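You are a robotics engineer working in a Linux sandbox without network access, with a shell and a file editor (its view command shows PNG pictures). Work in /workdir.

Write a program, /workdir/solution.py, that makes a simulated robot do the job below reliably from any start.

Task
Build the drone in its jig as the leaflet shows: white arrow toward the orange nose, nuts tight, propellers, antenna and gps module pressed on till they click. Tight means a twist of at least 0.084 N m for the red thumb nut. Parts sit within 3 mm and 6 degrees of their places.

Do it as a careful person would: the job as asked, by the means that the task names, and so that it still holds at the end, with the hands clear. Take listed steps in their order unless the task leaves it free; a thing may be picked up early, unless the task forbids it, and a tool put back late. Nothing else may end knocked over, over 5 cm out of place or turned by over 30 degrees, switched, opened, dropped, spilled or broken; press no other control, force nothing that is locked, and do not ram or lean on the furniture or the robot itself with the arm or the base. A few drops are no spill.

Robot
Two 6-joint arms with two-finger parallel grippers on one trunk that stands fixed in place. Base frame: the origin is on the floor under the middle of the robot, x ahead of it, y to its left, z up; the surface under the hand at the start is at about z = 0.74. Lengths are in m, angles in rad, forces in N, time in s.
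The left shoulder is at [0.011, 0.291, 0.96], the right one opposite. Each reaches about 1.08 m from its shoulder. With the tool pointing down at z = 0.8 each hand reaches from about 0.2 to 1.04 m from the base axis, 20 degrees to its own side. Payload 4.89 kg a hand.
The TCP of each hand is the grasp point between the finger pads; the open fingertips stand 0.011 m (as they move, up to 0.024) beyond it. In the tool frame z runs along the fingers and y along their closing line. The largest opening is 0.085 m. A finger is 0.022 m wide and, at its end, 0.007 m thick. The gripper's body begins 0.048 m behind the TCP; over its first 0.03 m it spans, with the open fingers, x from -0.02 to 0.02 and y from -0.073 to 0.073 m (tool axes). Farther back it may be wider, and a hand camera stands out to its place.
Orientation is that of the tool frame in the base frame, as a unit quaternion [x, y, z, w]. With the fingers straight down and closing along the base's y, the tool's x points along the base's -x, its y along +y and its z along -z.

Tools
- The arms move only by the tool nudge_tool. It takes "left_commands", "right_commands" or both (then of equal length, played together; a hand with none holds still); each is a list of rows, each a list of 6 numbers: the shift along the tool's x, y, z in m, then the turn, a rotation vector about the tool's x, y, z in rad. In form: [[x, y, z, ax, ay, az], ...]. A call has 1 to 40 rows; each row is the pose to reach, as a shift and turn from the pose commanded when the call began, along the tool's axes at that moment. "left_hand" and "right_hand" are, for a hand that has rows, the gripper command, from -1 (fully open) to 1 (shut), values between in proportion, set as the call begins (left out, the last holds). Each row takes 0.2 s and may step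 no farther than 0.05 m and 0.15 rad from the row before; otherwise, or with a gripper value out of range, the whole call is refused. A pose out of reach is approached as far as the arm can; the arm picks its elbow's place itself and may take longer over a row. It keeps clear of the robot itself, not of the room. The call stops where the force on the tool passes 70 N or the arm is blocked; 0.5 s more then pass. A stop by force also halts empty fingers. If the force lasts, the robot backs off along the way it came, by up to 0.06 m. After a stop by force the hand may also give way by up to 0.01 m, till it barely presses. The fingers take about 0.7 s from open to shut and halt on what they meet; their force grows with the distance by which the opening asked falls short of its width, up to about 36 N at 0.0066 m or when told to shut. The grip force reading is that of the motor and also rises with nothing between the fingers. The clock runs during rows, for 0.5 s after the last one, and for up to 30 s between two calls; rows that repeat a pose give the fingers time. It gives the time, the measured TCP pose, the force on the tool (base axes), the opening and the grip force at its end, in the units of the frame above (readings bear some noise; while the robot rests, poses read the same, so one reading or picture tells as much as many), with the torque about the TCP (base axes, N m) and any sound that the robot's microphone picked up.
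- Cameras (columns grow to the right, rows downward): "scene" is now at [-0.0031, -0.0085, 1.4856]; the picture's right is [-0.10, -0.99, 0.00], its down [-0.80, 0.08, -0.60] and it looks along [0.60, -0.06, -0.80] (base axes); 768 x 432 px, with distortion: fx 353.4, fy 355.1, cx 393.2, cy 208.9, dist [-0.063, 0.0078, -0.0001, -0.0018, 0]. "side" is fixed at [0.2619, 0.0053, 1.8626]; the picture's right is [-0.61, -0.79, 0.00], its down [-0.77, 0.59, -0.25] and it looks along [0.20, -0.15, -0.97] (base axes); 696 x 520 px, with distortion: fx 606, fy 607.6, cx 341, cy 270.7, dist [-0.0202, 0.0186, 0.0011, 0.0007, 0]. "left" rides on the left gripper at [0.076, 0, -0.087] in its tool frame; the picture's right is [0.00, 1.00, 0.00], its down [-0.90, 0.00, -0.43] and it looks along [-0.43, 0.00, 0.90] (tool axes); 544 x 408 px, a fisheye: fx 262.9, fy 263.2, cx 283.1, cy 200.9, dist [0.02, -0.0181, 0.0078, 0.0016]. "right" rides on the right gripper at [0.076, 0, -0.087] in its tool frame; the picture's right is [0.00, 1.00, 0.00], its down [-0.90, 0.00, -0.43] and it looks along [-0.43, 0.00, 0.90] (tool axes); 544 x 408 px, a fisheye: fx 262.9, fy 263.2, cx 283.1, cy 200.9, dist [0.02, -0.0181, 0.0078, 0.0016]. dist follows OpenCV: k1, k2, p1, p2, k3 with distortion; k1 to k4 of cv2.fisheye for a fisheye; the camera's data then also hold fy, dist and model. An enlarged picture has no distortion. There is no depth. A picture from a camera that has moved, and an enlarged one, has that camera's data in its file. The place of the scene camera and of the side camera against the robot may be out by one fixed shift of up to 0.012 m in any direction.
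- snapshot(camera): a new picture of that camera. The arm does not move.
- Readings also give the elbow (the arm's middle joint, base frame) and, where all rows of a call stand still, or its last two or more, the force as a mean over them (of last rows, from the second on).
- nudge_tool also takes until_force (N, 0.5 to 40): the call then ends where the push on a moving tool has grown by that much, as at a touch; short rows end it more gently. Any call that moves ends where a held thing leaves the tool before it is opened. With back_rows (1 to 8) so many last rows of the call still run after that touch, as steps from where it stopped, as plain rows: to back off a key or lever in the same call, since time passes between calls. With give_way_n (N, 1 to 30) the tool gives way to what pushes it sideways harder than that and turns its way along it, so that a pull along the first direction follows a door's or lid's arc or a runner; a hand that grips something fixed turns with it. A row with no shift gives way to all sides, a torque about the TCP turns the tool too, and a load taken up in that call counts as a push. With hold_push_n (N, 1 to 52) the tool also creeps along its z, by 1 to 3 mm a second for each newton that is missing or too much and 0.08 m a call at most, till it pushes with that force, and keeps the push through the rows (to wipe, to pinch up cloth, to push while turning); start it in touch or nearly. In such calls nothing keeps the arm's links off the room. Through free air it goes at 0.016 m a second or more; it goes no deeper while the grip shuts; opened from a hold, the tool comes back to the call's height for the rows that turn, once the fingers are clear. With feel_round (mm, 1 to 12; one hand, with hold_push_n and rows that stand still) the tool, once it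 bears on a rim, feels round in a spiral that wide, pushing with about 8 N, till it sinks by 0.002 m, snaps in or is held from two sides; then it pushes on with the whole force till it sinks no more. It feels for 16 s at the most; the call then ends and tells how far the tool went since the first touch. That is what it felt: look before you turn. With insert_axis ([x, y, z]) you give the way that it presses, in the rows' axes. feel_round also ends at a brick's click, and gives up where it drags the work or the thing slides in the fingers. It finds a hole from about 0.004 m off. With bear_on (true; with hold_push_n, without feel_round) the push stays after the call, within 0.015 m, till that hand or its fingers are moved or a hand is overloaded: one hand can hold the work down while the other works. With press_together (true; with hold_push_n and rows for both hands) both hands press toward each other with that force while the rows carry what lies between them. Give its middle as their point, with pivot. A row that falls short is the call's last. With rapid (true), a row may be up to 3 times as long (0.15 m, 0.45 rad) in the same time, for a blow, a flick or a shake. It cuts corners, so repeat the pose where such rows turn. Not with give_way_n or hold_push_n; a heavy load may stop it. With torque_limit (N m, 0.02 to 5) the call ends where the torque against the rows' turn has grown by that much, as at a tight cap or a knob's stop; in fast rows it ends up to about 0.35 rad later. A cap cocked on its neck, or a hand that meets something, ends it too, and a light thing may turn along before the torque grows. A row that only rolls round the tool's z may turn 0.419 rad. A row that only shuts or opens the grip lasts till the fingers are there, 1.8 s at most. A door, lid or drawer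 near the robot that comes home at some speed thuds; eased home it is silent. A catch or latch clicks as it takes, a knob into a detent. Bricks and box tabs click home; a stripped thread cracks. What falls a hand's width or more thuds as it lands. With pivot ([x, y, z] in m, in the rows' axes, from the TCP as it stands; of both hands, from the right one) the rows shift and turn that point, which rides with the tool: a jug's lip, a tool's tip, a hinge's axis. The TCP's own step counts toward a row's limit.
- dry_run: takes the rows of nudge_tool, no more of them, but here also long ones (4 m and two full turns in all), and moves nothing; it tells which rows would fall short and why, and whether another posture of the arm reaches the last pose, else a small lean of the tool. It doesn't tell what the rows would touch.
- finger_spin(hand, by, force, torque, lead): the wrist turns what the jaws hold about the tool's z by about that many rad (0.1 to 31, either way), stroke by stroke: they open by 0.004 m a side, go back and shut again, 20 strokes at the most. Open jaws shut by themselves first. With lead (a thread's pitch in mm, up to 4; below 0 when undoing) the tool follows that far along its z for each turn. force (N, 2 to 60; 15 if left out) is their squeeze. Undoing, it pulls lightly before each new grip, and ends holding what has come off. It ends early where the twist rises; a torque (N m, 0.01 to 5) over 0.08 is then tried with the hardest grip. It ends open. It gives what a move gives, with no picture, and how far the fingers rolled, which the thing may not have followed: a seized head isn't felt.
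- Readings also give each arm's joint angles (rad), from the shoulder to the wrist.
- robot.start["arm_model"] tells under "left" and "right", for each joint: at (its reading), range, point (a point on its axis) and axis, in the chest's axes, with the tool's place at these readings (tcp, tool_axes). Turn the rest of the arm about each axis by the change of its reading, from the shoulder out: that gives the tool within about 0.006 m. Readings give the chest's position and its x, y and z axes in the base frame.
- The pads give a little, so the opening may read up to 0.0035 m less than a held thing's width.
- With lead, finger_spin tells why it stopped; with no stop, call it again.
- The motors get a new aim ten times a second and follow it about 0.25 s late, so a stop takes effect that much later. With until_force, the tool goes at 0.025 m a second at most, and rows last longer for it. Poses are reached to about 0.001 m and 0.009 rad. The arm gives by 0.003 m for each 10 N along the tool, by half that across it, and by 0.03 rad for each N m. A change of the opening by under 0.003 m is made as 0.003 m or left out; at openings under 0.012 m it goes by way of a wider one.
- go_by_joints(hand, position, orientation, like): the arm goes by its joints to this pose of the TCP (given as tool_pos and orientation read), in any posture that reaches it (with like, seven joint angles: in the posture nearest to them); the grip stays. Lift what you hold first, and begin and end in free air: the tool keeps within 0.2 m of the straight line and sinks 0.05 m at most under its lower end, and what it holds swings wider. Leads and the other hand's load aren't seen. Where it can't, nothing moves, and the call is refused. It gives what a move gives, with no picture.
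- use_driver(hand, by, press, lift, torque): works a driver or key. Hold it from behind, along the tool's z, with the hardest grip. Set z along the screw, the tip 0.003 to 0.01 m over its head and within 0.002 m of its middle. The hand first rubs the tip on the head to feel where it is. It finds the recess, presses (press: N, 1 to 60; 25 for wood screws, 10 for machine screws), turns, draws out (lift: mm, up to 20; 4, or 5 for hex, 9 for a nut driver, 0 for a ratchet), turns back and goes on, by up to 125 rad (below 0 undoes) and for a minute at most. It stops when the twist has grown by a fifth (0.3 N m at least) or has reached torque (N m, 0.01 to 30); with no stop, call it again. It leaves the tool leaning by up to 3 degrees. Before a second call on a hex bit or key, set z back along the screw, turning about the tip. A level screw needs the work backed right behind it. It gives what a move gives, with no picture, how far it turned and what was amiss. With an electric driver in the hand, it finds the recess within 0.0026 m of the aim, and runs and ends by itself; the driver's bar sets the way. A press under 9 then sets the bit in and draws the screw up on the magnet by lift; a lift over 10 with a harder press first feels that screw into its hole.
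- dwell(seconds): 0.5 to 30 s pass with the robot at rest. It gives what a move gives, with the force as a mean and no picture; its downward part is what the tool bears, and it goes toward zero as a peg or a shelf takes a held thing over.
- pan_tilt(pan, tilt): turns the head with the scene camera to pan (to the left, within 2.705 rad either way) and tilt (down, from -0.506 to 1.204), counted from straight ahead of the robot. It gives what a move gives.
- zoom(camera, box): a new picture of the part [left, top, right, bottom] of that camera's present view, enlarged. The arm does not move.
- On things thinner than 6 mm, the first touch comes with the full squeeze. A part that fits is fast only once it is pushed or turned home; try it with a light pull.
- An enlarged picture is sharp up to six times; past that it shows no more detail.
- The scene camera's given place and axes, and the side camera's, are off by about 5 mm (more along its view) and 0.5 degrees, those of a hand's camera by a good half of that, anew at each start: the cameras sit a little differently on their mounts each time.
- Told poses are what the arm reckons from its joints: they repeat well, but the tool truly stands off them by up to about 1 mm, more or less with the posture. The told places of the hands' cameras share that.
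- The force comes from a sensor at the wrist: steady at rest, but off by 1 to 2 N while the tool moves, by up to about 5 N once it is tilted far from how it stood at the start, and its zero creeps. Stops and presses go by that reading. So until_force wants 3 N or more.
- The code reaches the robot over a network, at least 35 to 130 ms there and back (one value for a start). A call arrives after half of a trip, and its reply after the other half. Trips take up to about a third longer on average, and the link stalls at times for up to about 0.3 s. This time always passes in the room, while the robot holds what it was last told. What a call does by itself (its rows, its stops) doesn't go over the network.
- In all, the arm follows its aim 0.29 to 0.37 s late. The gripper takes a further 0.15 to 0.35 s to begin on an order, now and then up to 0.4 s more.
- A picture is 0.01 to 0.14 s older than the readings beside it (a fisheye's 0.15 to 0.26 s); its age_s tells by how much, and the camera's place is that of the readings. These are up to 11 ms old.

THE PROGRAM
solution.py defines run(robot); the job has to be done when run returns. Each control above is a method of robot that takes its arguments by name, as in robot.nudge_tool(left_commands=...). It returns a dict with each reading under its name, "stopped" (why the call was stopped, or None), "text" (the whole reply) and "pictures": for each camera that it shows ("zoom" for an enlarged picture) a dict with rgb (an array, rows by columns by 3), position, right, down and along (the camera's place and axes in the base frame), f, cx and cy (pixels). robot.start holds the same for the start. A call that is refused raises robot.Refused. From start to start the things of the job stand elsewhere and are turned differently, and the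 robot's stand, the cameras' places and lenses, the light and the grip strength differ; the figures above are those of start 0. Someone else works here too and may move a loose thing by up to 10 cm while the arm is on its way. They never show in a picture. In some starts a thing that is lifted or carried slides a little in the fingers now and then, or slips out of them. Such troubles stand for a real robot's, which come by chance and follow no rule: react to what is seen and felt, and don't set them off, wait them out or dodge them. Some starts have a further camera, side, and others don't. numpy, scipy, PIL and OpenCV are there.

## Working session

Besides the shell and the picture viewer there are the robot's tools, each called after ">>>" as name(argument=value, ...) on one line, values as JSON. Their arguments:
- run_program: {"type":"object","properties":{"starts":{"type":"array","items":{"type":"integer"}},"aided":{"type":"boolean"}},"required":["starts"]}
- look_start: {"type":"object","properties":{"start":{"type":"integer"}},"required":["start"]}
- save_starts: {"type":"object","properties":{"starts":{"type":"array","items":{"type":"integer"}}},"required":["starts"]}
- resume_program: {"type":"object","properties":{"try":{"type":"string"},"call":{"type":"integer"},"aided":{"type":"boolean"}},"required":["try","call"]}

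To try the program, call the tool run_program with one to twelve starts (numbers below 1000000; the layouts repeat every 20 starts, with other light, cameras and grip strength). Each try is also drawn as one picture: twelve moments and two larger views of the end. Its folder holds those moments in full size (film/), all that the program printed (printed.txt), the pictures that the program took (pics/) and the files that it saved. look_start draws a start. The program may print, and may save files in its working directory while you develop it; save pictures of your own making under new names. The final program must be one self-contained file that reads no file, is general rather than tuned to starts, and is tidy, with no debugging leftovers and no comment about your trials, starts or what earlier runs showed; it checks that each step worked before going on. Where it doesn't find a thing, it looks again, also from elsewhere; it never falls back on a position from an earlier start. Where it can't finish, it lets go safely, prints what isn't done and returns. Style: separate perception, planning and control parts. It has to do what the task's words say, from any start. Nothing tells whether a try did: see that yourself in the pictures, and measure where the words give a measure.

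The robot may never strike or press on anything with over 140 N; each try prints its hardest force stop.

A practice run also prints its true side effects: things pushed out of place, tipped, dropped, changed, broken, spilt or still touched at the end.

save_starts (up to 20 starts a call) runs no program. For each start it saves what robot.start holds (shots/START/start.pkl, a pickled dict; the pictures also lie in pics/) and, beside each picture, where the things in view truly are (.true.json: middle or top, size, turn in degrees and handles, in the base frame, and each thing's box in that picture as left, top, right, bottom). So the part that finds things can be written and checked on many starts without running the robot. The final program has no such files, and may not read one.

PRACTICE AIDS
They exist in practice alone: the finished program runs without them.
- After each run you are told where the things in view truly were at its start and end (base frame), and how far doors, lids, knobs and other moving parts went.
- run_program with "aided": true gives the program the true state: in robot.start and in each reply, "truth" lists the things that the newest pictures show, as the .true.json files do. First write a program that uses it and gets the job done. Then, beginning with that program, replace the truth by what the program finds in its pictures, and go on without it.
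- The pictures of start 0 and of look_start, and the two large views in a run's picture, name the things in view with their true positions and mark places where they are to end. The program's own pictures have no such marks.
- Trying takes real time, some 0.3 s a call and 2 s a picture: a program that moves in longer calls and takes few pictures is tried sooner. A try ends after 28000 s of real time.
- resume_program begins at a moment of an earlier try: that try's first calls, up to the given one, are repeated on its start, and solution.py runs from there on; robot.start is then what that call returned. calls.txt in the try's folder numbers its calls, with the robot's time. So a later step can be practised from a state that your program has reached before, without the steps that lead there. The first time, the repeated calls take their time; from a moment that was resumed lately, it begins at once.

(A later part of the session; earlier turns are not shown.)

```bash
cd /workdir && grep -n -i "start [0-9]\|run [0-9]\|trial\|debug\|earlier\|seen once\|tuned\|TODO\|truth\|pickle\|print(" solution.py | cut -c1-170 | head -20; sed -n '/^class Job/,$p' solution.py | sed -n 1,215p
```

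```text
2219:                print(f"Trying again: {mishap}.")
2238:            print("The drone is built.")
2241:            print(f"Giving up: {mishap}. Not mounted: {', '.join(f'{n} {name}' for name, n in missing.items())}.")
2246:                print(f"The hands aren't clear yet: {mishap}.")
class Job:
    def __init__(self, robot):
        self.rig = Rig(robot)
        self.hands = self.rig.hands
        self.bench = Bench(AHEAD)
        self.base = Place(FRAME, None, np.eye(4), 0)
        self.steps = leaflet(self.base)
        self.in_work = None     # the part last carried, about where the hand has left it

    @property
    def jig(self):
        return self.base.item.pose

    def nearest_hand(self, where):
        return min(self.hands, key=lambda hand: apart(hand.arm.shoulder, where))

    # Getting to know the bench.

    def look_out(self, hand, back, outward=0.0, opening=None):
        """Take a hand high over its half of the mat."""
        x, y = self.bench.mat.mean(axis=0)
        below = np.array([x - back, y + hand.side * (250 + outward), MAT_Z])
        hand.hover(self.bench, tool_down(below + (0, 0, 340 - outward / 3), np.pi) @ pitch(-0.12), below, opening)

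    def park(self, hand):
        if not hand.parked:
            self.look_out(hand, 80, outward=130)
            hand.parked = True

    def make_room(self, hand):
        for other in self.hands:
            if other is not hand:
                self.park(other)

    def survey(self, back):
        """Pictures of the whole mat, two by each hand."""
        views = {}
        for hand in sorted(self.hands, key=lambda hand: hand.pose[2, 3]):
            self.make_room(hand)
            self.look_out(hand, back, opening=MAX_OPENING)
            views[hand] = hand.overlook()
        return views

    def look_at(self, hand, item, side, margin, offset=(35, 0, 110), opening=None):
        """A picture of an item from above."""
        middle = apply(item.pose, item.shape.middle)
        hand.hover(self.bench, viewpoint(middle, side, offset), middle, opening)
        return hand.look([item], margin)

    def calibrate(self, hand):
        """Measure the base plate from four sides, and with it how the hand's camera sits."""
        self.make_room(hand)
        views, frame, middle = [], self.base.item, apply(self.jig, (0, 0, 25))
        for side, tilt, offset in ((-1.6, 0, (40, 40, 90)), (0, 0.4, (20, 0, 100)),
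                                   (0, -0.35, (0, 0, 100)), (1.6, 0, (40, -40, 90))):
            hand.hover(self.bench, tool_down(middle, np.pi + side) @ pitch(-tilt) @ shift(*-np.array(offset)), middle)
            views.append(hand.look([frame], 18))
        fit = calibrate(views, self.jig)
        if fit.support < 0.5:
            raise Mishap("the base plate isn't seen clearly")
        hand.mount = fit.mount
        if not frame.mounted:
            frame.pose, frame.mounted = shift(*fit.pose[:2, 3], MAT_Z) @ spin(heading(fit.pose)), True
        hand.bias = hand.bias + (self.jig - fit.pose)[:3, 3]

    def begin(self, setbacks):
        """Find the mat, the jig and the parts."""
        glimpse = find_mat([hand.lens for hand in self.hands])
        self.bench = Bench(AHEAD if glimpse is None or setbacks > 3 else glimpse)
        self.bench.clutter[:] = False
        seen = self.survey(look_back(setbacks))
        views = sum(seen.values(), [])
        if (mat := find_mat(views)) is None:
            raise Mishap("the mat isn't seen")
        self.bench = Bench(mat)
        self.bench.items = find_items(views, FRAME, 1, 0, [], self.bench.doubt)
        self.bench.note_clutter(views)
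        if not self.bench.items:
            raise Mishap("the jig isn't seen")
        self.base.item = self.bench.items[0]
        for hand in list(seen)[::-1]:
            self.calibrate(hand)
            for view in seen[hand]:
                view.mount = hand.mount
        self.bench.take_stock(views)

    # Taking a part.

    def plan(self, shape, items, places):
        """The best way to bring one of the items to one of the places, or aside."""
        plan = choose(self.bench, self.hands, items, places)
        if items and not plan:
            self.inspect(self.nearest_hand(items[0].pose), items[0], np.pi)
            plan = choose(self.bench, self.hands, items, places)
        if not plan:
            self.bench.misses += items
            raise Mishap(f"no {shape.name} is {'within reach' if items else 'seen'}")
        return plan

    def inspect(self, hand, item, side):
        """Look closely at a loose item, if need be from two places, and note how it lies and what is around it."""
        self.make_room(hand)
        views = [self.look_at(hand, item, side, 45)]
        fit = locate(views, item.shape, item.pose, 10, self.bench.covers(item, item.pose))
        if fit.support < CLEAR or tilt(fit.pose) > 0.35 or item.shape in self.bench.fallen:
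            views.append(self.look_at(hand, item, side, 45, offset=(0, -45 * hand.side, 110)))
            fit = search(views, self.bench, item, 10)
        if fit.support < SURE:
            self.bench.misses.append(item)
            raise Mishap(f"the {item.shape.name} isn't where it was seen")
        item.pose = fit.pose
        self.bench.note_clutter(views)
        return views

    def take(self, plan):
        """Grip the item where it lies; returns the plan as it stands after a close look."""
        item, shape, looking = plan.item, plan.item.shape, plan.hand
        if hemmed_in(self.bench, item):
            self.rake(item)
        views = self.inspect(looking, item, looking.facing(plan.grasp))
        plan = self.plan(shape, [item], [plan.place] if plan.place else [])
        hand, width, headroom = plan.hand, plan.grip.width, plan.headroom
        self.make_room(hand)
        self.bench.failed_grips.append(plan.tips)
        hand.travel(self.bench, raised(plan.grasp, headroom), width + 2 * FINGER_GAP)
        fit = locate([*views, hand.look([item], 10)], shape, item.pose, 8, self.bench.covers(item, item.pose))
        if fit.support < SURE or differ(shape, fit.pose, item.pose) > 0.3:
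            raise Mishap(f"the {shape.name} has moved")
        item.pose = fit.pose
        hand.follow([raised(plan.grasp, headroom)])
        hand.advance((plan.grasp - hand.pose)[:3, 3], 6, pace=5)
        if (hand.pose - plan.grasp)[2, 3] > max(2.5, plan.grip.lift - plan.lift + 1):
            raise Mishap(f"the fingers met something on their way to the {shape.name}")
        hand.set_fingers(0)
        if abs(hand.opening - width + 0.5) > 3:
            hand.set_fingers(max(hand.opening, width) + 2 * FINGER_GAP)
            raise Mishap(f"the fingers missed the {shape.name}")
        hand.item, hand.held = item, plan.held
        hand.held[[0, 2], 3] = (inverse(hand.pose) @ item.pose)[[0, 2], 3]
        if on_its_way_in(item, plan.place) is None:
            self.lift(hand)
        self.bench.failed_grips.pop()
        return plan

    def pull(self, hand, poses, limit):
        """Take the held part through these poses, unless it is caught."""
        item = hand.item
        if hand.play([where @ inverse(hand.held) for where in poses], until_force=limit)["stopped"]:
            hand.let_go(30)
            raise Mishap(f"the {item.shape.name} is caught")

    def lift(self, hand):
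        self.pull(hand, way_off(self.jig, hand.item.shape, hand.pose @ hand.held), 12)

    def rake(self, item):
        """Draw an item out of a corner where the fingers don't get round it."""
        hand = self.nearest_hand(item.pose)
        self.inspect(hand, item, np.pi)
        self.bench.failed_grips, self.in_work = [], item
        if found := plan_rake(self.bench, hand, item):
            tool, way = found
            hand.travel(self.bench, shift(z=15) @ tool, 0)
            hand.advance(np.array([0, 0, -22.0]), 3, pace=1.5)
            hand.play([shift(z=-1) @ hand.pose])
            start = hand.pose
            hand.advance(way, 12)
            item.pose = shift(*(hand.pose - start)[:3, 3] / 2) @ item.pose
        raise Mishap(f"the {item.shape.name} was hemmed in")

    def put_aside(self, hand, takers):
        """Set what the hand holds down on a free spot within reach of the takers, or as near to it as it gets."""
        item = self.in_work = hand.item
        item.pose = hand.pose @ hand.held
        spot = free_spot(self.bench, takers, hand, self.jig)
        try:
            hand.travel(self.bench, shift(z=16) @ spot @ inverse(hand.held))
        finally:
            if hand.item:
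                hand.set_down()
        item.pose, item.moves, self.in_work = spot, item.moves + 1, None
        if lean(hand.pose) > 0.4 or tilt(spot) > 0.4:
            self.bench.fallen.add(item.shape)

    # Mounting a part.

    def look_at_carrier(self, plan):
        """Measure the part that is to carry the held one, from where the hand doesn't hide it."""
        hand, carrier = plan.hand, plan.place.carrier.item
        above = plan.seat @ shift(z=plan.place.depth + 19) @ inverse(hand.held)
        for offset in ((-45, 0), (-20, 60), (-110, 0), (-20, -60)):
            hand.hover(self.bench, shift(*turned(offset, heading(above))) @ above, plan.seat[:3, 3])
            plan.item.pose = hand.pose @ hand.held
            view = hand.look([carrier], 8)
            fit = fit_edges([view], carrier.shape, carrier.pose, (1, 0.4, 0.02, 0.03), 2.0,
                            self.bench.covers(carrier, carrier.pose))
            if fit.support > SURE:
                carrier.pose = fit.pose
                return view
        raise Mishap(f"the {carrier.shape.name} isn't seen in its place")

    def see_seat(self, plan, views):
        """Where the views show the seat; should the drone have shifted, the bench's map follows it."""
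        carrier = plan.place.carrier.item
        fit = locate_carrier(views, carrier, self.bench.mounted, self.bench.covers(carrier, carrier.pose))
        if fit.support < 0.2:
            raise Mishap(f"the {carrier.shape.name} isn't seen in its place")
        if fit.support < 0.35:
            return plan.seat
        if carrier.shape is FRAME and apart(fit.pose, carrier.pose) > 1.2:
            self.bench.move_drone(carrier.pose, fit.pose)
        return fit.pose @ plan.place.seat @ plan.turn

    def line_up(self, plan, views):
        """Hold the part straight over its seat, as a picture of both shows it; returns the seat."""
        hand, item, carrier = plan.hand, plan.item, plan.place.carrier.item
```

>>> run_program(starts=[104,105,106,107,108,109,110,111,112,113,114,115])

```text
start 104: the program ran to its end; ended at 1055 s after 520 calls; force stops 0; side effects: none; picture: runs/034_start104/film.png
truly, at the start (base frame, m): motor arm middle [0.682, 0.112, 0.771], turned -108.0 degrees; motor arm middle [0.751, 0.118, 0.771], turned -79.0 degrees; motor arm middle [0.82, 0.188, 0.771], turned 90.0 degrees; motor arm middle [0.951, 0.246, 0.76], turned 30.0 degrees; silver clamp plate middle [0.91, -0.2, 0.76], turned -90.0 degrees; blue speed controller middle [0.737, -0.182, 0.754], turned -90.0 degrees; green flight controller middle [0.733, -0.255, 0.754], turned -90.0 degrees; orange camera pod middle [0.818, -0.198, 0.762], turned -90.0 degrees; teal tail mount middle [0.814, -0.3, 0.762], turned -90.0 degrees; top plate middle [0.91, -0.302, 0.762], turned -90.0 degrees; red thumb nut middle [0.675, 0.001, 0.755], turned -142.0 degrees; red thumb nut middle [0.668, -0.308, 0.755], turned -106.0 degrees; red thumb nut middle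 [0.702, -0.077, 0.755], turned 95.0 degrees; red thumb nut middle [0.692, -0.275, 0.755], turned 20.0 degrees; white gps module middle [0.767, -0.332, 0.757], turned 29.0 degrees; push-in antenna middle [0.67, -0.392, 0.784], turned -90.0 degrees
truly, at the end (base frame, m): motor arm middle [0.843, 0.025, 0.771], turned 44.0 degrees; motor arm middle [0.749, 0.026, 0.771], turned 134.0 degrees; motor arm middle [0.841, -0.068, 0.771], turned -46.0 degrees; motor arm middle [0.748, -0.066, 0.771], turned -135.0 degrees; silver clamp plate middle [0.795, -0.021, 0.769], turned -91.0 degrees; blue speed controller middle [0.799, -0.021, 0.775], turned -91.0 degrees; green flight controller middle [0.795, -0.02, 0.784], turned -91.0 degrees; orange camera pod middle [0.748, -0.02, 0.782], turned -91.0 degrees; teal tail mount middle [0.839, -0.022, 0.782], turned -91.0 degrees; top plate middle [0.796, -0.021, 0.798], turned -91.0 degrees; red thumb nut middle [0.763, 0.012, 0.802], turned 173.0 degrees; red thumb nut middle [0.827, 0.011, 0.802], turned -145.0 degrees; red thumb nut middle [0.762, -0.052, 0.802], turned 42.0 degrees; red thumb nut middle [0.826, -0.053, 0.802], turned 0.0 degrees; white gps module middle [0.796, -0.021, 0.804], turned -1.0 degrees; push-in antenna middle [0.846, -0.022, 0.813], turned -60.0 degrees
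The drone is built.

start 105: the program ran to its end; ended at 1052 s after 530 calls; force stops 0; side effects: none; picture: runs/034_start105/film.png
truly, at the start (base frame, m): motor arm middle [0.48, 0.263, 0.762], turned 57.0 degrees; motor arm middle [0.645, 0.238, 0.771], turned 55.0 degrees; motor arm middle [0.524, 0.073, 0.766], turned 22.0 degrees; motor arm middle [0.734, 0.125, 0.766], turned -100.0 degrees; silver clamp plate middle [0.76, -0.1, 0.76], turned -90.0 degrees; blue speed controller middle [0.59, -0.051, 0.754], turned -93.0 degrees; green flight controller middle [0.583, -0.155, 0.754], turned -90.0 degrees; orange camera pod middle [0.668, -0.098, 0.762], turned -90.0 degrees; teal tail mount middle [0.664, -0.2, 0.762], turned -90.0 degrees; top plate middle [0.76, -0.202, 0.762], turned -90.0 degrees; red thumb nut middle [0.653, 0.143, 0.755], turned -46.0 degrees; red thumb nut middle [0.559, 0.193, 0.755], turned -76.0 degrees; red thumb nut middle [0.522, -0.199, 0.755], turned -146.0 degrees; red thumb nut middle [0.506, -0.043, 0.755], turned -80.0 degrees; white gps module middle [0.838, -0.249, 0.747], turned 75.0 degrees; push-in antenna middle [0.52, -0.292, 0.784], turned -90.0 degrees
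truly, at the end (base frame, m): motor arm middle [0.599, 0.127, 0.771], turned 134.0 degrees; motor arm middle [0.69, 0.033, 0.771], turned -46.0 degrees; motor arm middle [0.598, 0.034, 0.771], turned -135.0 degrees; motor arm middle [0.693, 0.126, 0.771], turned 44.0 degrees; silver clamp plate middle [0.645, 0.08, 0.769], turned -90.0 degrees; blue speed controller middle [0.65, 0.08, 0.775], turned -90.0 degrees; green flight controller middle [0.645, 0.08, 0.784], turned -90.0 degrees; orange camera pod middle [0.598, 0.081, 0.782], turned -91.0 degrees; teal tail mount middle [0.688, 0.079, 0.782], turned -91.0 degrees; top plate middle [0.646, 0.08, 0.798], turned -90.0 degrees; red thumb nut middle [0.678, 0.111, 0.802], turned -97.0 degrees; red thumb nut middle [0.614, 0.112, 0.802], turned -134.0 degrees; red thumb nut middle [0.677, 0.047, 0.802], turned -173.0 degrees; red thumb nut middle [0.613, 0.048, 0.802], turned -143.0 degrees; white gps module middle [0.646, 0.08, 0.804], turned 90.0 degrees; push-in antenna middle [0.696, 0.079, 0.813], turned -61.0 degrees
Trying again: the thumb nut has moved.
Trying again: the gps module isn't where it was seen.
The drone is built.

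start 106: the program ran to its end; ended at 1113 s after 538 calls; force stops 0; side effects: none; picture: runs/034_start106/film.png
truly, at the start (base frame, m): motor arm middle [0.537, 0.09, 0.762], turned -17.0 degrees; motor arm middle [0.551, 0.235, 0.766], turned -59.0 degrees; motor arm middle [0.705, 0.14, 0.771], turned 98.0 degrees; motor arm middle [0.821, 0.215, 0.766], turned 143.0 degrees; silver clamp plate middle [0.81, -0.2, 0.76], turned -90.0 degrees; blue speed controller middle [0.64, -0.134, 0.754], turned 138.0 degrees; green flight controller middle [0.633, -0.255, 0.754], turned -90.0 degrees; orange camera pod middle [0.718, -0.198, 0.762], turned -90.0 degrees; teal tail mount middle [0.715, -0.3, 0.762], turned -90.0 degrees; top plate middle [0.81, -0.302, 0.762], turned -90.0 degrees; red thumb nut middle [0.567, -0.105, 0.755], turned 71.0 degrees; red thumb nut middle [0.638, 0.073, 0.755], turned 131.0 degrees; red thumb nut middle [0.579, -0.041, 0.755], turned 130.0 degrees; red thumb nut middle [0.583, -0.239, 0.755], turned -161.0 degrees; white gps module middle [0.659, -0.306, 0.757], turned -89.0 degrees; push-in antenna middle [0.57, -0.392, 0.784], turned -90.0 degrees
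truly, at the end (base frame, m): motor arm middle [0.743, 0.026, 0.771], turned 44.0 degrees; motor arm middle [0.741, -0.068, 0.771], turned -46.0 degrees; motor arm middle [0.649, -0.066, 0.771], turned -136.0 degrees; motor arm middle [0.649, 0.027, 0.771], turned 134.0 degrees; silver clamp plate middle [0.695, -0.021, 0.769], turned -90.0 degrees; blue speed controller middle [0.7, -0.02, 0.775], turned -90.0 degrees; green flight controller middle [0.695, -0.02, 0.784], turned -90.0 degrees; orange camera pod middle [0.649, -0.019, 0.782], turned -90.0 degrees; teal tail mount middle [0.738, -0.021, 0.782], turned -91.0 degrees; top plate middle [0.696, -0.02, 0.798], turned -91.0 degrees; red thumb nut middle [0.664, 0.012, 0.802], turned 16.0 degrees; red thumb nut middle [0.728, 0.012, 0.802], turned 95.0 degrees; red thumb nut middle [0.663, -0.052, 0.802], turned 75.0 degrees; red thumb nut middle [0.727, -0.052, 0.802], turned 147.0 degrees; white gps module middle [0.696, -0.02, 0.804], turned -91.0 degrees; push-in antenna middle [0.746, -0.021, 0.813], turned -61.0 degrees
The drone is built.

start 107: the program ran to its end; ended at 1118 s after 528 calls; force stops 0; side effects: none; picture: runs/034_start107/film.png
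truly, at the start (base frame, m): motor arm middle [0.621, 0.296, 0.762], turned -63.0 degrees; motor arm middle [0.633, 0.098, 0.762], turned 40.0 degrees; motor arm middle [0.766, 0.243, 0.766], turned 8.0 degrees; motor arm middle [0.922, 0.484, 0.756], turned 177.0 degrees; silver clamp plate middle [0.91, -0.15, 0.76], turned -90.0 degrees; blue speed controller middle [0.737, -0.132, 0.754], turned -90.0 degrees; green flight controller middle [0.728, -0.197, 0.754], turned 127.0 degrees; orange camera pod middle [0.818, -0.148, 0.762], turned -90.0 degrees; teal tail mount middle [0.814, -0.25, 0.762], turned -90.0 degrees; top plate middle [0.91, -0.252, 0.762], turned -90.0 degrees; red thumb nut middle [0.789, -0.042, 0.755], turned -164.0 degrees; red thumb nut middle [0.672, -0.088, 0.755], turned -111.0 degrees; red thumb nut middle [0.653, 0.013, 0.755], turned 56.0 degrees; red thumb nut middle [0.639, -0.297, 0.755], turned 121.0 degrees; white gps module middle [0.733, -0.268, 0.757], turned -90.0 degrees; push-in antenna middle [0.67, -0.342, 0.784], turned -90.0 degrees
truly, at the end (base frame, m): motor arm middle [0.842, 0.076, 0.771], turned 45.0 degrees; motor arm middle [0.749, -0.016, 0.771], turned -136.0 degrees; motor arm middle [0.75, 0.077, 0.771], turned 134.0 degrees; motor arm middle [0.841, -0.017, 0.771], turned -45.0 degrees; silver clamp plate middle [0.795, 0.03, 0.769], turned -1.0 degrees; blue speed controller middle [0.8, 0.029, 0.775], turned -91.0 degrees; green flight controller middle [0.796, 0.029, 0.784], turned -91.0 degrees; orange camera pod middle [0.749, 0.03, 0.782], turned -91.0 degrees; teal tail mount middle [0.839, 0.029, 0.782], turned -90.0 degrees; top plate middle [0.796, 0.029, 0.798], turned -91.0 degrees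; red thumb nut middle [0.763, -0.002, 0.802], turned 135.0 degrees; red thumb nut middle [0.827, -0.003, 0.802], turned -168.0 degrees; red thumb nut middle [0.764, 0.062, 0.802], turned 2.0 degrees; red thumb nut middle [0.828, 0.061, 0.802], turned 92.0 degrees; white gps module middle [0.796, 0.029, 0.804], turned -91.0 degrees; push-in antenna middle [0.846, 0.029, 0.813], turned -60.0 degrees
The drone is built.

start 108: the program ran to its end; ended at 1073 s after 529 calls; force stops 0; side effects: none; picture: runs/034_start108/film.png
truly, at the start (base frame, m): motor arm middle [0.701, 0.242, 0.771], turned 111.0 degrees; motor arm middle [0.67, 0.087, 0.766], turned 62.0 degrees; motor arm middle [0.824, 0.149, 0.766], turned 116.0 degrees; motor arm middle [0.953, 0.17, 0.766], turned 93.0 degrees; silver clamp plate middle [0.91, -0.15, 0.76], turned -90.0 degrees; blue speed controller middle [0.751, -0.117, 0.754], turned -120.0 degrees; green flight controller middle [0.742, -0.185, 0.754], turned 171.0 degrees; orange camera pod middle [0.818, -0.148, 0.762], turned -90.0 degrees; teal tail mount middle [0.814, -0.25, 0.762], turned -90.0 degrees; top plate middle [0.91, -0.252, 0.762], turned -90.0 degrees; red thumb nut middle [0.665, -0.034, 0.755], turned 124.0 degrees; red thumb nut middle [0.689, -0.204, 0.755], turned -118.0 degrees; red thumb nut middle [0.733, -0.061, 0.755], turned 164.0 degrees; red thumb nut middle [0.658, -0.22, 0.755], turned -12.0 degrees; white gps module middle [0.754, -0.25, 0.757], turned 8.0 degrees; push-in antenna middle [0.67, -0.342, 0.784], turned -90.0 degrees
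truly, at the end (base frame, m): motor arm middle [0.842, -0.017, 0.771], turned -46.0 degrees; motor arm middle [0.749, 0.077, 0.771], turned 135.0 degrees; motor arm middle [0.842, 0.076, 0.771], turned 45.0 degrees; motor arm middle [0.749, -0.016, 0.771], turned -135.0 degrees; silver clamp plate middle [0.795, 0.029, 0.769], turned 0.0 degrees; blue speed controller middle [0.8, 0.029, 0.775], turned -91.0 degrees; green flight controller middle [0.796, 0.029, 0.784], turned -91.0 degrees; orange camera pod middle [0.749, 0.03, 0.782], turned -91.0 degrees; teal tail mount middle [0.839, 0.029, 0.782], turned -90.0 degrees; top plate middle [0.796, 0.029, 0.798], turned -91.0 degrees; red thumb nut middle [0.764, 0.062, 0.802], turned 73.0 degrees; red thumb nut middle [0.827, -0.003, 0.802], turned -168.0 degrees; red thumb nut middle [0.763, -0.002, 0.802], turned 124.0 degrees; red thumb nut middle [0.828, 0.061, 0.802], turned -41.0 degrees; white gps module middle [0.796, 0.029, 0.804], turned -1.0 degrees; push-in antenna middle [0.846, 0.029, 0.813], turned -60.0 degrees
The drone is built.

start 109: the program ran to its end; ended at 914 s after 610 calls; force stops 0; side effects: none; picture: runs/034_start109/film.png
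truly, at the start (base frame, m): motor arm middle [0.638, 0.211, 0.766], turned -86.0 degrees; motor arm middle [0.756, 0.235, 0.771], turned 106.0 degrees; motor arm middle [0.82, 0.238, 0.771], turned 90.0 degrees; motor arm middle [0.915, 0.189, 0.766], turned 54.0 degrees; silver clamp plate middle [0.91, -0.15, 0.76], turned -90.0 degrees; blue speed controller middle [0.722, -0.143, 0.754], turned -162.0 degrees; green flight controller middle [0.733, -0.205, 0.754], turned -90.0 degrees; orange camera pod middle [0.813, -0.131, 0.762], turned -1.0 degrees; teal tail mount middle [0.793, -0.209, 0.762], turned 91.0 degrees; top plate middle [0.91, -0.252, 0.762], turned -90.0 degrees; red thumb nut middle [0.684, 0.035, 0.755], turned -41.0 degrees; red thumb nut middle [0.641, -0.269, 0.755], turned 161.0 degrees; red thumb nut middle [0.797, 0.093, 0.755], turned 85.0 degrees; red thumb nut middle [0.692, -0.211, 0.755], turned 75.0 degrees; white gps module middle [0.715, -0.27, 0.757], turned -114.0 degrees; push-in antenna middle [0.67, -0.342, 0.784], turned -90.0 degrees
truly, at the end (base frame, m): motor arm middle [0.75, -0.016, 0.771], turned -135.0 degrees; motor arm middle [0.749, 0.077, 0.771], turned 136.0 degrees; motor arm middle [0.841, 0.078, 0.771], turned 47.0 degrees; motor arm middle [0.842, -0.016, 0.771], turned -46.0 degrees; silver clamp plate middle [0.796, 0.031, 0.769], turned 0.0 degrees; blue speed controller middle [0.8, 0.031, 0.775], turned -90.0 degrees; green flight controller middle [0.796, 0.031, 0.784], turned -90.0 degrees; orange camera pod middle [0.749, 0.031, 0.782], turned -90.0 degrees; teal tail mount middle [0.839, 0.031, 0.782], turned -90.0 degrees; top plate middle [0.796, 0.031, 0.798], turned -90.0 degrees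; red thumb nut middle [0.764, 0.063, 0.802], turned -86.0 degrees; red thumb nut middle [0.721, 0.015, 0.757], turned -100.0 degrees; red thumb nut middle [0.797, 0.093, 0.755], turned 85.0 degrees; red thumb nut middle [0.676, -0.299, 0.755], turned 85.0 degrees; white gps module middle [0.715, -0.27, 0.757], turned -114.0 degrees; push-in antenna middle [0.67, -0.342, 0.784], turned -90.0 degrees
Trying again: the thumb nut has moved.
Trying again: the thumb nut has come off its bolt.
Trying again: the fingers met something on their way to the thumb nut.
Trying again: the fingers met something on their way to the thumb nut.
Trying again: the fingers met something on their way to the thumb nut.
Trying again: the thumb nut was hemmed in.
Trying again: the fingers met something on their way to the thumb nut.
Trying again: the thumb nut has slipped out of the fingers.
Trying again: the fingers met something on their way to the thumb nut.
Trying again: the thumb nut was hemmed in.
Trying again: the fingers missed the thumb nut.
Trying again: the fingers met something on their way to the thumb nut.
Trying again: the fingers met something on their way to the thumb nut.
Trying again: the thumb nut was hemmed in.
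Giving up: too many mishaps in a row. Not mounted: 3 thumb nut, 1 gps module, 1 antenna, 2 pink propeller, 2 yellow propeller.

start 110: the program ran to its end; ended at 999 s after 538 calls; force stops 0; side effects: none; picture: runs/034_start110/film.png
truly, at the start (base frame, m): motor arm middle [0.56, 0.01, 0.766], turned -35.0 degrees; motor arm middle [0.663, 0.122, 0.771], turned -101.0 degrees; motor arm middle [0.72, 0.138, 0.771], turned 90.0 degrees; motor arm middle [0.805, 0.105, 0.771], turned 35.0 degrees; silver clamp plate middle [0.81, -0.25, 0.76], turned -90.0 degrees; blue speed controller middle [0.605, -0.207, 0.754], turned 103.0 degrees; green flight controller middle [0.597, -0.297, 0.754], turned 65.0 degrees; orange camera pod middle [0.718, -0.248, 0.762], turned -90.0 degrees; teal tail mount middle [0.71, -0.354, 0.762], turned 86.0 degrees; top plate middle [0.81, -0.352, 0.762], turned -90.0 degrees; red thumb nut middle [0.576, -0.097, 0.755], turned -44.0 degrees; red thumb nut middle [0.548, -0.236, 0.755], turned -171.0 degrees; red thumb nut middle [0.544, -0.278, 0.755], turned -36.0 degrees; red thumb nut middle [0.564, -0.129, 0.755], turned 81.0 degrees; white gps module middle [0.599, -0.529, 0.747], turned 170.0 degrees; push-in antenna middle [0.57, -0.442, 0.784], turned -90.0 degrees
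truly, at the end (base frame, m): motor arm middle [0.648, -0.025, 0.771], turned 137.0 degrees; motor arm middle [0.649, -0.117, 0.771], turned -135.0 degrees; motor arm middle [0.743, -0.117, 0.771], turned -45.0 degrees; motor arm middle [0.742, -0.024, 0.771], turned 46.0 degrees; silver clamp plate middle [0.696, -0.071, 0.769], turned -90.0 degrees; blue speed controller middle [0.7, -0.071, 0.775], turned -90.0 degrees; green flight controller middle [0.696, -0.071, 0.784], turned -90.0 degrees; orange camera pod middle [0.649, -0.071, 0.782], turned -90.0 degrees; teal tail mount middle [0.739, -0.071, 0.782], turned -90.0 degrees; top plate middle [0.696, -0.07, 0.798], turned -90.0 degrees; red thumb nut middle [0.664, -0.103, 0.802], turned -104.0 degrees; red thumb nut middle [0.728, -0.103, 0.802], turned 138.0 degrees; red thumb nut middle [0.728, -0.039, 0.802], turned -53.0 degrees; red thumb nut middle [0.664, -0.039, 0.802], turned 26.0 degrees; white gps module middle [0.696, -0.07, 0.804], turned -90.0 degrees; push-in antenna middle [0.746, -0.071, 0.813], turned -61.0 degrees
Trying again: the fingers met something on their way to the gps module.
The drone is built.

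start 111: the program ran to its end; ended at 1177 s after 625 calls; force stops 0; side effects: none; picture: runs/034_start111/film.png
truly, at the start (base frame, m): motor arm middle [0.62, 0.188, 0.771], turned 90.0 degrees; motor arm middle [0.697, 0.164, 0.771], turned -128.0 degrees; motor arm middle [0.6, 0.036, 0.766], turned 67.0 degrees; motor arm middle [0.887, -0.078, 0.766], turned 115.0 degrees; silver clamp plate middle [0.86, -0.2, 0.76], turned -90.0 degrees; blue speed controller middle [0.655, -0.315, 0.754], turned -97.0 degrees; green flight controller middle [0.674, -0.227, 0.754], turned -59.0 degrees; orange camera pod middle [0.768, -0.198, 0.762], turned -90.0 degrees; teal tail mount middle [0.776, -0.293, 0.762], turned 83.0 degrees; top plate middle [0.86, -0.302, 0.762], turned -90.0 degrees; red thumb nut middle [0.642, -0.102, 0.755], turned -35.0 degrees; red thumb nut middle [0.6, -0.1, 0.755], turned 71.0 degrees; red thumb nut middle [0.588, -0.296, 0.755], turned 118.0 degrees; red thumb nut middle [0.675, -0.077, 0.755], turned 151.0 degrees; white gps module middle [0.67, -0.463, 0.755], turned -23.0 degrees; push-in antenna middle [0.62, -0.392, 0.784], turned -90.0 degrees
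truly, at the end (base frame, m): motor arm middle [0.792, 0.025, 0.771], turned 42.0 degrees; motor arm middle [0.697, -0.066, 0.771], turned -137.0 degrees; motor arm middle [0.697, 0.025, 0.771], turned 138.0 degrees; motor arm middle [0.791, -0.068, 0.771], turned -46.0 degrees; silver clamp plate middle [0.745, -0.02, 0.769], turned -90.0 degrees; blue speed controller middle [0.749, -0.02, 0.775], turned -90.0 degrees; green flight controller middle [0.745, -0.02, 0.784], turned -90.0 degrees; orange camera pod middle [0.698, -0.02, 0.782], turned -90.0 degrees; teal tail mount middle [0.788, -0.019, 0.782], turned -90.0 degrees; top plate middle [0.745, -0.019, 0.798], turned -90.0 degrees; red thumb nut middle [0.714, -0.073, 0.755], turned -148.0 degrees; red thumb nut middle [0.6, -0.1, 0.755], turned 71.0 degrees; red thumb nut middle [0.588, -0.296, 0.755], turned 118.0 degrees; red thumb nut middle [0.619, 0.051, 0.755], turned 165.0 degrees; white gps module middle [0.67, -0.466, 0.754], turned -18.0 degrees; push-in antenna middle [0.62, -0.392, 0.784], turned -90.0 degrees
Trying again: the thumb nut has moved.
Trying again: the thumb nut doesn't get tight.
Trying again: the fingers met something on their way to the thumb nut.
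Trying again: the fingers met something on their way to the thumb nut.
Trying again: the fingers met something on their way to the thumb nut.
Trying again: the thumb nut was hemmed in.
Trying again: the fingers met something on their way to the thumb nut.
Trying again: the fingers met something on their way to the thumb nut.
Trying again: the fingers met something on their way to the thumb nut.
Trying again: the thumb nut was hemmed in.
Trying again: the fingers met something on their way to the thumb nut.
Trying again: the fingers met something on their way to the thumb nut.
Trying again: the fingers met something on their way to the thumb nut.
Trying again: the right hand fell short.
Trying again: the fingers met something on their way to the thumb nut.
Giving up: too many mishaps in a row. Not mounted: 4 thumb nut, 1 gps module, 1 antenna, 2 pink propeller, 2 yellow propeller.

start 112: the program ran to its end; ended at 1067 s after 530 calls; force stops 0; side effects: none; picture: runs/034_start112/film.png
truly, at the start (base frame, m): motor arm middle [0.645, 0.163, 0.771], turned 102.0 degrees; motor arm middle [0.706, -0.031, 0.766], turned -93.0 degrees; motor arm middle [0.8, 0.172, 0.771], turned -124.0 degrees; motor arm middle [0.892, 0.137, 0.771], turned 73.0 degrees; silver clamp plate middle [0.91, -0.2, 0.76], turned -90.0 degrees; blue speed controller middle [0.738, -0.162, 0.754], turned -154.0 degrees; green flight controller middle [0.73, -0.27, 0.754], turned -15.0 degrees; orange camera pod middle [0.818, -0.198, 0.762], turned -90.0 degrees; teal tail mount middle [0.81, -0.277, 0.762], turned 17.0 degrees; top plate middle [0.91, -0.302, 0.762], turned -90.0 degrees; red thumb nut middle [0.635, 0.0, 0.755], turned 176.0 degrees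; red thumb nut middle [0.64, -0.189, 0.755], turned -35.0 degrees; red thumb nut middle [0.67, -0.13, 0.755], turned -87.0 degrees; red thumb nut middle [0.641, -0.309, 0.755], turned -117.0 degrees; white gps module middle [0.733, -0.318, 0.757], turned -90.0 degrees; push-in antenna middle [0.67, -0.392, 0.784], turned -90.0 degrees
truly, at the end (base frame, m): motor arm middle [0.749, -0.066, 0.771], turned -135.0 degrees; motor arm middle [0.749, 0.026, 0.771], turned 135.0 degrees; motor arm middle [0.84, -0.068, 0.771], turned -47.0 degrees; motor arm middle [0.843, 0.025, 0.771], turned 44.0 degrees; silver clamp plate middle [0.796, -0.02, 0.769], turned -91.0 degrees; blue speed controller middle [0.799, -0.021, 0.775], turned -91.0 degrees; green flight controller middle [0.795, -0.021, 0.784], turned -91.0 degrees; orange camera pod middle [0.749, -0.019, 0.782], turned -91.0 degrees; teal tail mount middle [0.838, -0.021, 0.782], turned -91.0 degrees; top plate middle [0.796, -0.02, 0.798], turned -91.0 degrees; red thumb nut middle [0.764, 0.012, 0.802], turned 133.0 degrees; red thumb nut middle [0.827, -0.053, 0.802], turned -91.0 degrees; red thumb nut middle [0.763, -0.052, 0.802], turned -175.0 degrees; red thumb nut middle [0.828, 0.011, 0.802], turned -144.0 degrees; white gps module middle [0.796, -0.02, 0.804], turned -91.0 degrees; push-in antenna middle [0.846, -0.021, 0.813], turned -61.0 degrees
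The drone is built.

start 113: the program ran to its end; ended at 1168 s after 587 calls; force stops 0; side effects: none; picture: runs/034_start113/film.png
truly, at the start (base frame, m): motor arm middle [0.48, 0.054, 0.763], turned 59.0 degrees; motor arm middle [0.627, 0.052, 0.771], turned 93.0 degrees; motor arm middle [0.67, 0.088, 0.771], turned 90.0 degrees; motor arm middle [0.728, -0.128, 0.766], turned 87.0 degrees; silver clamp plate middle [0.76, -0.3, 0.76], turned -90.0 degrees; blue speed controller middle [0.582, -0.23, 0.754], turned -7.0 degrees; green flight controller middle [0.583, -0.355, 0.754], turned -90.0 degrees; orange camera pod middle [0.67, -0.242, 0.762], turned 104.0 degrees; teal tail mount middle [0.664, -0.4, 0.762], turned -90.0 degrees; top plate middle [0.76, -0.402, 0.762], turned -90.0 degrees; red thumb nut middle [0.537, -0.02, 0.755], turned 14.0 degrees; red thumb nut middle [0.557, -0.13, 0.755], turned 49.0 degrees; red thumb nut middle [0.507, -0.21, 0.755], turned 91.0 degrees; red thumb nut middle [0.538, -0.313, 0.755], turned -26.0 degrees; white gps module middle [0.583, -0.418, 0.757], turned -90.0 degrees; push-in antenna middle [0.52, -0.492, 0.784], turned -90.0 degrees
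truly, at the end (base frame, m): motor arm middle [0.599, -0.166, 0.771], turned -136.0 degrees; motor arm middle [0.599, -0.074, 0.771], turned 135.0 degrees; motor arm middle [0.692, -0.073, 0.771], turned 46.0 degrees; motor arm middle [0.692, -0.166, 0.771], turned -45.0 degrees; silver clamp plate middle [0.646, -0.12, 0.769], turned -90.0 degrees; blue speed controller middle [0.649, -0.12, 0.775], turned -90.0 degrees; green flight controller middle [0.645, -0.12, 0.784], turned -90.0 degrees; orange camera pod middle [0.599, -0.12, 0.782], turned -90.0 degrees; teal tail mount middle [0.689, -0.12, 0.782], turned -90.0 degrees; top plate middle [0.646, -0.121, 0.798], turned -90.0 degrees; red thumb nut middle [0.678, -0.088, 0.802], turned -83.0 degrees; red thumb nut middle [0.613, -0.152, 0.802], turned -36.0 degrees; red thumb nut middle [0.614, -0.088, 0.802], turned 111.0 degrees; red thumb nut middle [0.677, -0.152, 0.802], turned -53.0 degrees; white gps module middle [0.646, -0.121, 0.804], turned -90.0 degrees; push-in antenna middle [0.696, -0.12, 0.813], turned -60.0 degrees
Trying again: the thumb nut has moved.
Trying again: the yellow propeller has slipped out of the fingers.
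The drone is built.

start 114: the program ran to its end; ended at 1116 s after 536 calls; force stops 0; side effects: none; picture: runs/034_start114/film.png
truly, at the start (base frame, m): motor arm middle [0.654, 0.131, 0.766], turned -99.0 degrees; motor arm middle [0.676, 0.269, 0.766], turned -59.0 degrees; motor arm middle [0.82, 0.238, 0.771], turned 90.0 degrees; motor arm middle [0.925, 0.16, 0.771], turned -53.0 degrees; silver clamp plate middle [0.91, -0.15, 0.76], turned -90.0 degrees; blue speed controller middle [0.739, -0.091, 0.754], turned -5.0 degrees; green flight controller middle [0.717, -0.177, 0.754], turned -81.0 degrees; orange camera pod middle [0.817, -0.129, 0.762], turned 13.0 degrees; teal tail mount middle [0.814, -0.25, 0.762], turned -90.0 degrees; top plate middle [0.91, -0.252, 0.762], turned -90.0 degrees; red thumb nut middle [0.745, 0.133, 0.755], turned 27.0 degrees; red thumb nut middle [0.712, 0.07, 0.755], turned 15.0 degrees; red thumb nut middle [0.766, -0.041, 0.755], turned 180.0 degrees; red thumb nut middle [0.692, -0.285, 0.755], turned 171.0 degrees; white gps module middle [0.765, -0.29, 0.757], turned -179.0 degrees; push-in antenna middle [0.67, -0.342, 0.784], turned -90.0 degrees
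truly, at the end (base frame, m): motor arm middle [0.75, 0.077, 0.771], turned 136.0 degrees; motor arm middle [0.842, 0.077, 0.771], turned 45.0 degrees; motor arm middle [0.75, -0.015, 0.771], turned -135.0 degrees; motor arm middle [0.842, -0.016, 0.771], turned -46.0 degrees; silver clamp plate middle [0.797, 0.031, 0.769], turned 0.0 degrees; blue speed controller middle [0.8, 0.031, 0.775], turned -90.0 degrees; green flight controller middle [0.796, 0.031, 0.784], turned -90.0 degrees; orange camera pod middle [0.75, 0.031, 0.782], turned -90.0 degrees; teal tail mount middle [0.839, 0.031, 0.782], turned -90.0 degrees; top plate middle [0.797, 0.03, 0.798], turned -90.0 degrees; red thumb nut middle [0.828, 0.063, 0.802], turned -55.0 degrees; red thumb nut middle [0.764, 0.063, 0.802], turned -43.0 degrees; red thumb nut middle [0.764, -0.001, 0.802], turned 96.0 degrees; red thumb nut middle [0.828, -0.001, 0.802], turned 128.0 degrees; white gps module middle [0.797, 0.03, 0.804], turned -180.0 degrees; push-in antenna middle [0.847, 0.031, 0.813], turned -59.0 degrees
Trying again: the fingers met something on their way to the speed controller.
The drone is built.

start 115: the program ran to its end; ended at 1111 s after 537 calls; force stops 0; side effects: none; picture: runs/034_start115/film.png
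truly, at the start (base frame, m): motor arm middle [0.607, 0.263, 0.771], turned -31.0 degrees; motor arm middle [0.695, 0.288, 0.771], turned 90.0 degrees; motor arm middle [0.769, 0.248, 0.771], turned 131.0 degrees; motor arm middle [0.876, 0.186, 0.766], turned -106.0 degrees; silver clamp plate middle [0.86, -0.1, 0.76], turned -90.0 degrees; blue speed controller middle [0.687, -0.082, 0.754], turned -90.0 degrees; green flight controller middle [0.683, -0.155, 0.754], turned -90.0 degrees; orange camera pod middle [0.769, -0.072, 0.762], turned -118.0 degrees; teal tail mount middle [0.766, -0.19, 0.762], turned 80.0 degrees; top plate middle [0.86, -0.202, 0.762], turned -90.0 degrees; red thumb nut middle [0.617, 0.172, 0.755], turned -5.0 degrees; red thumb nut middle [0.701, 0.01, 0.755], turned 34.0 degrees; red thumb nut middle [0.657, 0.008, 0.755], turned 96.0 degrees; red thumb nut middle [0.619, -0.137, 0.755], turned 2.0 degrees; white gps module middle [0.706, -0.219, 0.757], turned 94.0 degrees; push-in antenna middle [0.62, -0.292, 0.784], turned -90.0 degrees
truly, at the end (base frame, m): motor arm middle [0.699, 0.127, 0.771], turned 135.0 degrees; motor arm middle [0.792, 0.128, 0.771], turned 46.0 degrees; motor arm middle [0.7, 0.034, 0.771], turned -135.0 degrees; motor arm middle [0.792, 0.034, 0.771], turned -46.0 degrees; silver clamp plate middle [0.746, 0.081, 0.769], turned -89.0 degrees; blue speed controller middle [0.75, 0.081, 0.775], turned -90.0 degrees; green flight controller middle [0.746, 0.081, 0.784], turned -90.0 degrees; orange camera pod middle [0.699, 0.081, 0.782], turned -90.0 degrees; teal tail mount middle [0.79, 0.08, 0.782], turned -90.0 degrees; top plate middle [0.747, 0.081, 0.798], turned -90.0 degrees; red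 thumb nut middle [0.714, 0.113, 0.802], turned -42.0 degrees; red thumb nut middle [0.714, 0.049, 0.802], turned 0.0 degrees; red thumb nut middle [0.778, 0.049, 0.802], turned 39.0 degrees; red thumb nut middle [0.778, 0.113, 0.802], turned -44.0 degrees; white gps module middle [0.747, 0.081, 0.804], turned 90.0 degrees; push-in antenna middle [0.797, 0.08, 0.813], turned -60.0 degrees
Trying again: the thumb nut has moved.
The drone is built.
```

```bash
cd /workdir; ls runs/034_start109 runs/034_start111; ls runs/034_start109/pics | wc -l; grep -n "finger_spin" runs/034_start109/calls.txt runs/034_start111/calls.txt; head -5 runs/034_start109/calls.txt; cat runs/034_start111/printed.txt | head -5; ls runs/034_start111/pics | sed -n '1,400p' | tr '\n' ' ' | cut -c1-3000
```

```text
runs/034_start109:
calls.txt
film
film.png
pics
printed.txt
solution.py

runs/034_start111:
calls.txt
film
film.png
pics
printed.txt
solution.py
430
runs/034_start109/calls.txt:269:269 438.4 s finger_spin
runs/034_start109/calls.txt:270:270 458.9 s finger_spin
runs/034_start111/calls.txt:306:306 493.2 s finger_spin
runs/034_start111/calls.txt:307:307 533.9 s finger_spin
runs/034_start111/calls.txt:308:308 583.7 s finger_spin
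runs/034_start111/calls.txt:309:309 634.2 s finger_spin
runs/034_start111/calls.txt:310:310 684.5 s finger_spin
runs/034_start111/calls.txt:311:311 735.2 s finger_spin
1 2.1 s nudge_tool
2 4.4 s nudge_tool
3 4.5 s zoom
4 4.5 s zoom
5 6.2 s nudge_tool
Trying again: the thumb nut has moved.
Trying again: the thumb nut doesn't get tight.
Trying again: the fingers met something on their way to the thumb nut.
Trying again: the fingers met something on their way to the thumb nut.
Trying again: the fingers met something on their way to the thumb nut.
000_left.json 000_left.png 000_right.json 000_right.png 000_scene.json 000_scene.png 000_side.json 000_side.png 003_zoom.json 003_zoom.png 004_zoom.json 004_zoom.png 008_zoom.json 008_zoom.png 009_zoom.json 009_zoom.png 012_zoom.json 012_zoom.png 014_zoom.json 014_zoom.png 016_zoom.json 016_zoom.png 019_zoom.json 019_zoom.png 023_zoom.json 023_zoom.png 025_zoom.json 025_zoom.png 027_zoom.json 027_zoom.png 030_zoom.json 030_zoom.png 033_zoom.json 033_zoom.png 035_zoom.json 035_zoom.png 043_zoom.json 043_zoom.png 044_zoom.json 044_zoom.png 046_zoom.json 046_zoom.png 047_zoom.json 047_zoom.png 054_zoom.json 054_zoom.png 058_zoom.json 058_zoom.png 060_zoom.json 060_zoom.png 068_zoom.json 068_zoom.png 069_zoom.json 069_zoom.png 072_zoom.json 072_zoom.png 073_zoom.json 073_zoom.png 082_zoom.json 082_zoom.png 083_zoom.json 083_zoom.png 085_zoom.json 085_zoom.png 086_zoom.json 086_zoom.png 095_zoom.json 095_zoom.png 099_zoom.json 099_zoom.png 101_zoom.json 101_zoom.png 110_zoom.json 110_zoom.png 111_zoom.json 111_zoom.png 113_zoom.json 113_zoom.png 114_zoom.json 114_zoom.png 123_zoom.json 123_zoom.png 125_zoom.json 125_zoom.png 127_zoom.json 127_zoom.png 132_zoom.json 132_zoom.png 134_zoom.json 134_zoom.png 135_zoom.json 135_zoom.png 138_zoom.json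 138_zoom.png 139_zoom.json 139_zoom.png 143_zoom.json 143_zoom.png 145_zoom.json 145_zoom.png 158_zoom.json 158_zoom.png 160_zoom.json 160_zoom.png 167_zoom.json 167_zoom.png 168_zoom.json 168_zoom.png 176_zoom.json 176_zoom.png 179_zoom.json 179_zoom.png 182_zoom.json 182_zoom.png 188_zoom.json 188_zoom.png 189_zoom.json 189_zoom.png 192_zoom.json 192_zoom.png 193_zoom.json 193_zoom.png 200_zoom.json 200_zoom.png 203_zoom.json 203_zoom.png 205_zoom.json 205_zoom.png 211_zoom.json 211_zoom.png 212_zoom.json 212_zoom.png 221_zoom.json 221_zoom.png 223_zoom.json 223_zoom.png 226_zoom.json 226_zoom.png 232_zoom.json 232_zoom.png 233_zoom.json 233_zoom.png 242_zoom.json 242_zoom.png 244_zoom.json 244_zoom.png 246_zoom.json 246_zoom.png 257_zoom.json 257_zoom.png 259_zoom.json 259_zoom.png 266_zoom.json 266_zoom.png 267_zoom.json 267_zoom.png 274_zoom.json 274_zoom.png 276_zoom.json 276_zoom.png 279_zoom.json 279_zoom.png 286_zoom.json 286_zoom.png 287_zoom.json 287_zoom.png 289_zoom.json 289_zoom.png 290_zoom.json 290_zoom.png 297_zoom.json 297_zoom.png 300_zoom.json 300_zoom.png 302_zoom.json 302_zoom.png 309_zoom.json 309_zoom.png 310_zoom.json 310_zoom.png 315_zoom.json 315_zoom.png 316_zoom.json 316_zoom.png 323_zoom.json 323_zoom.png 325_zoom.json 325_zoom.png 327_zoom.json 327_zoom.png 333_zoom.json 333_zoom.png 334_zoom.json 334_zoom.png 340_zoom.json 340_zoom.png 341_zoom.json 341_zoom.png 364_zoom.json 364_zoom.png 366_zoom.json 366_zoom.png 368_zoom.json 368_zoom.png 370_zoom.json 370_zoom.png 371_zoom.json 371_zoom.png 374_zoom.json 374_zoom.png 375_zoom.json 375_zoom.png 378_zoom.json 378_zoom.png 380_zoom.json 380_zoom.png 382_zoom.json 382_zoom.png 389_zoom.json 389_zoom.png 391_zoom.json 391_zoom.png
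```

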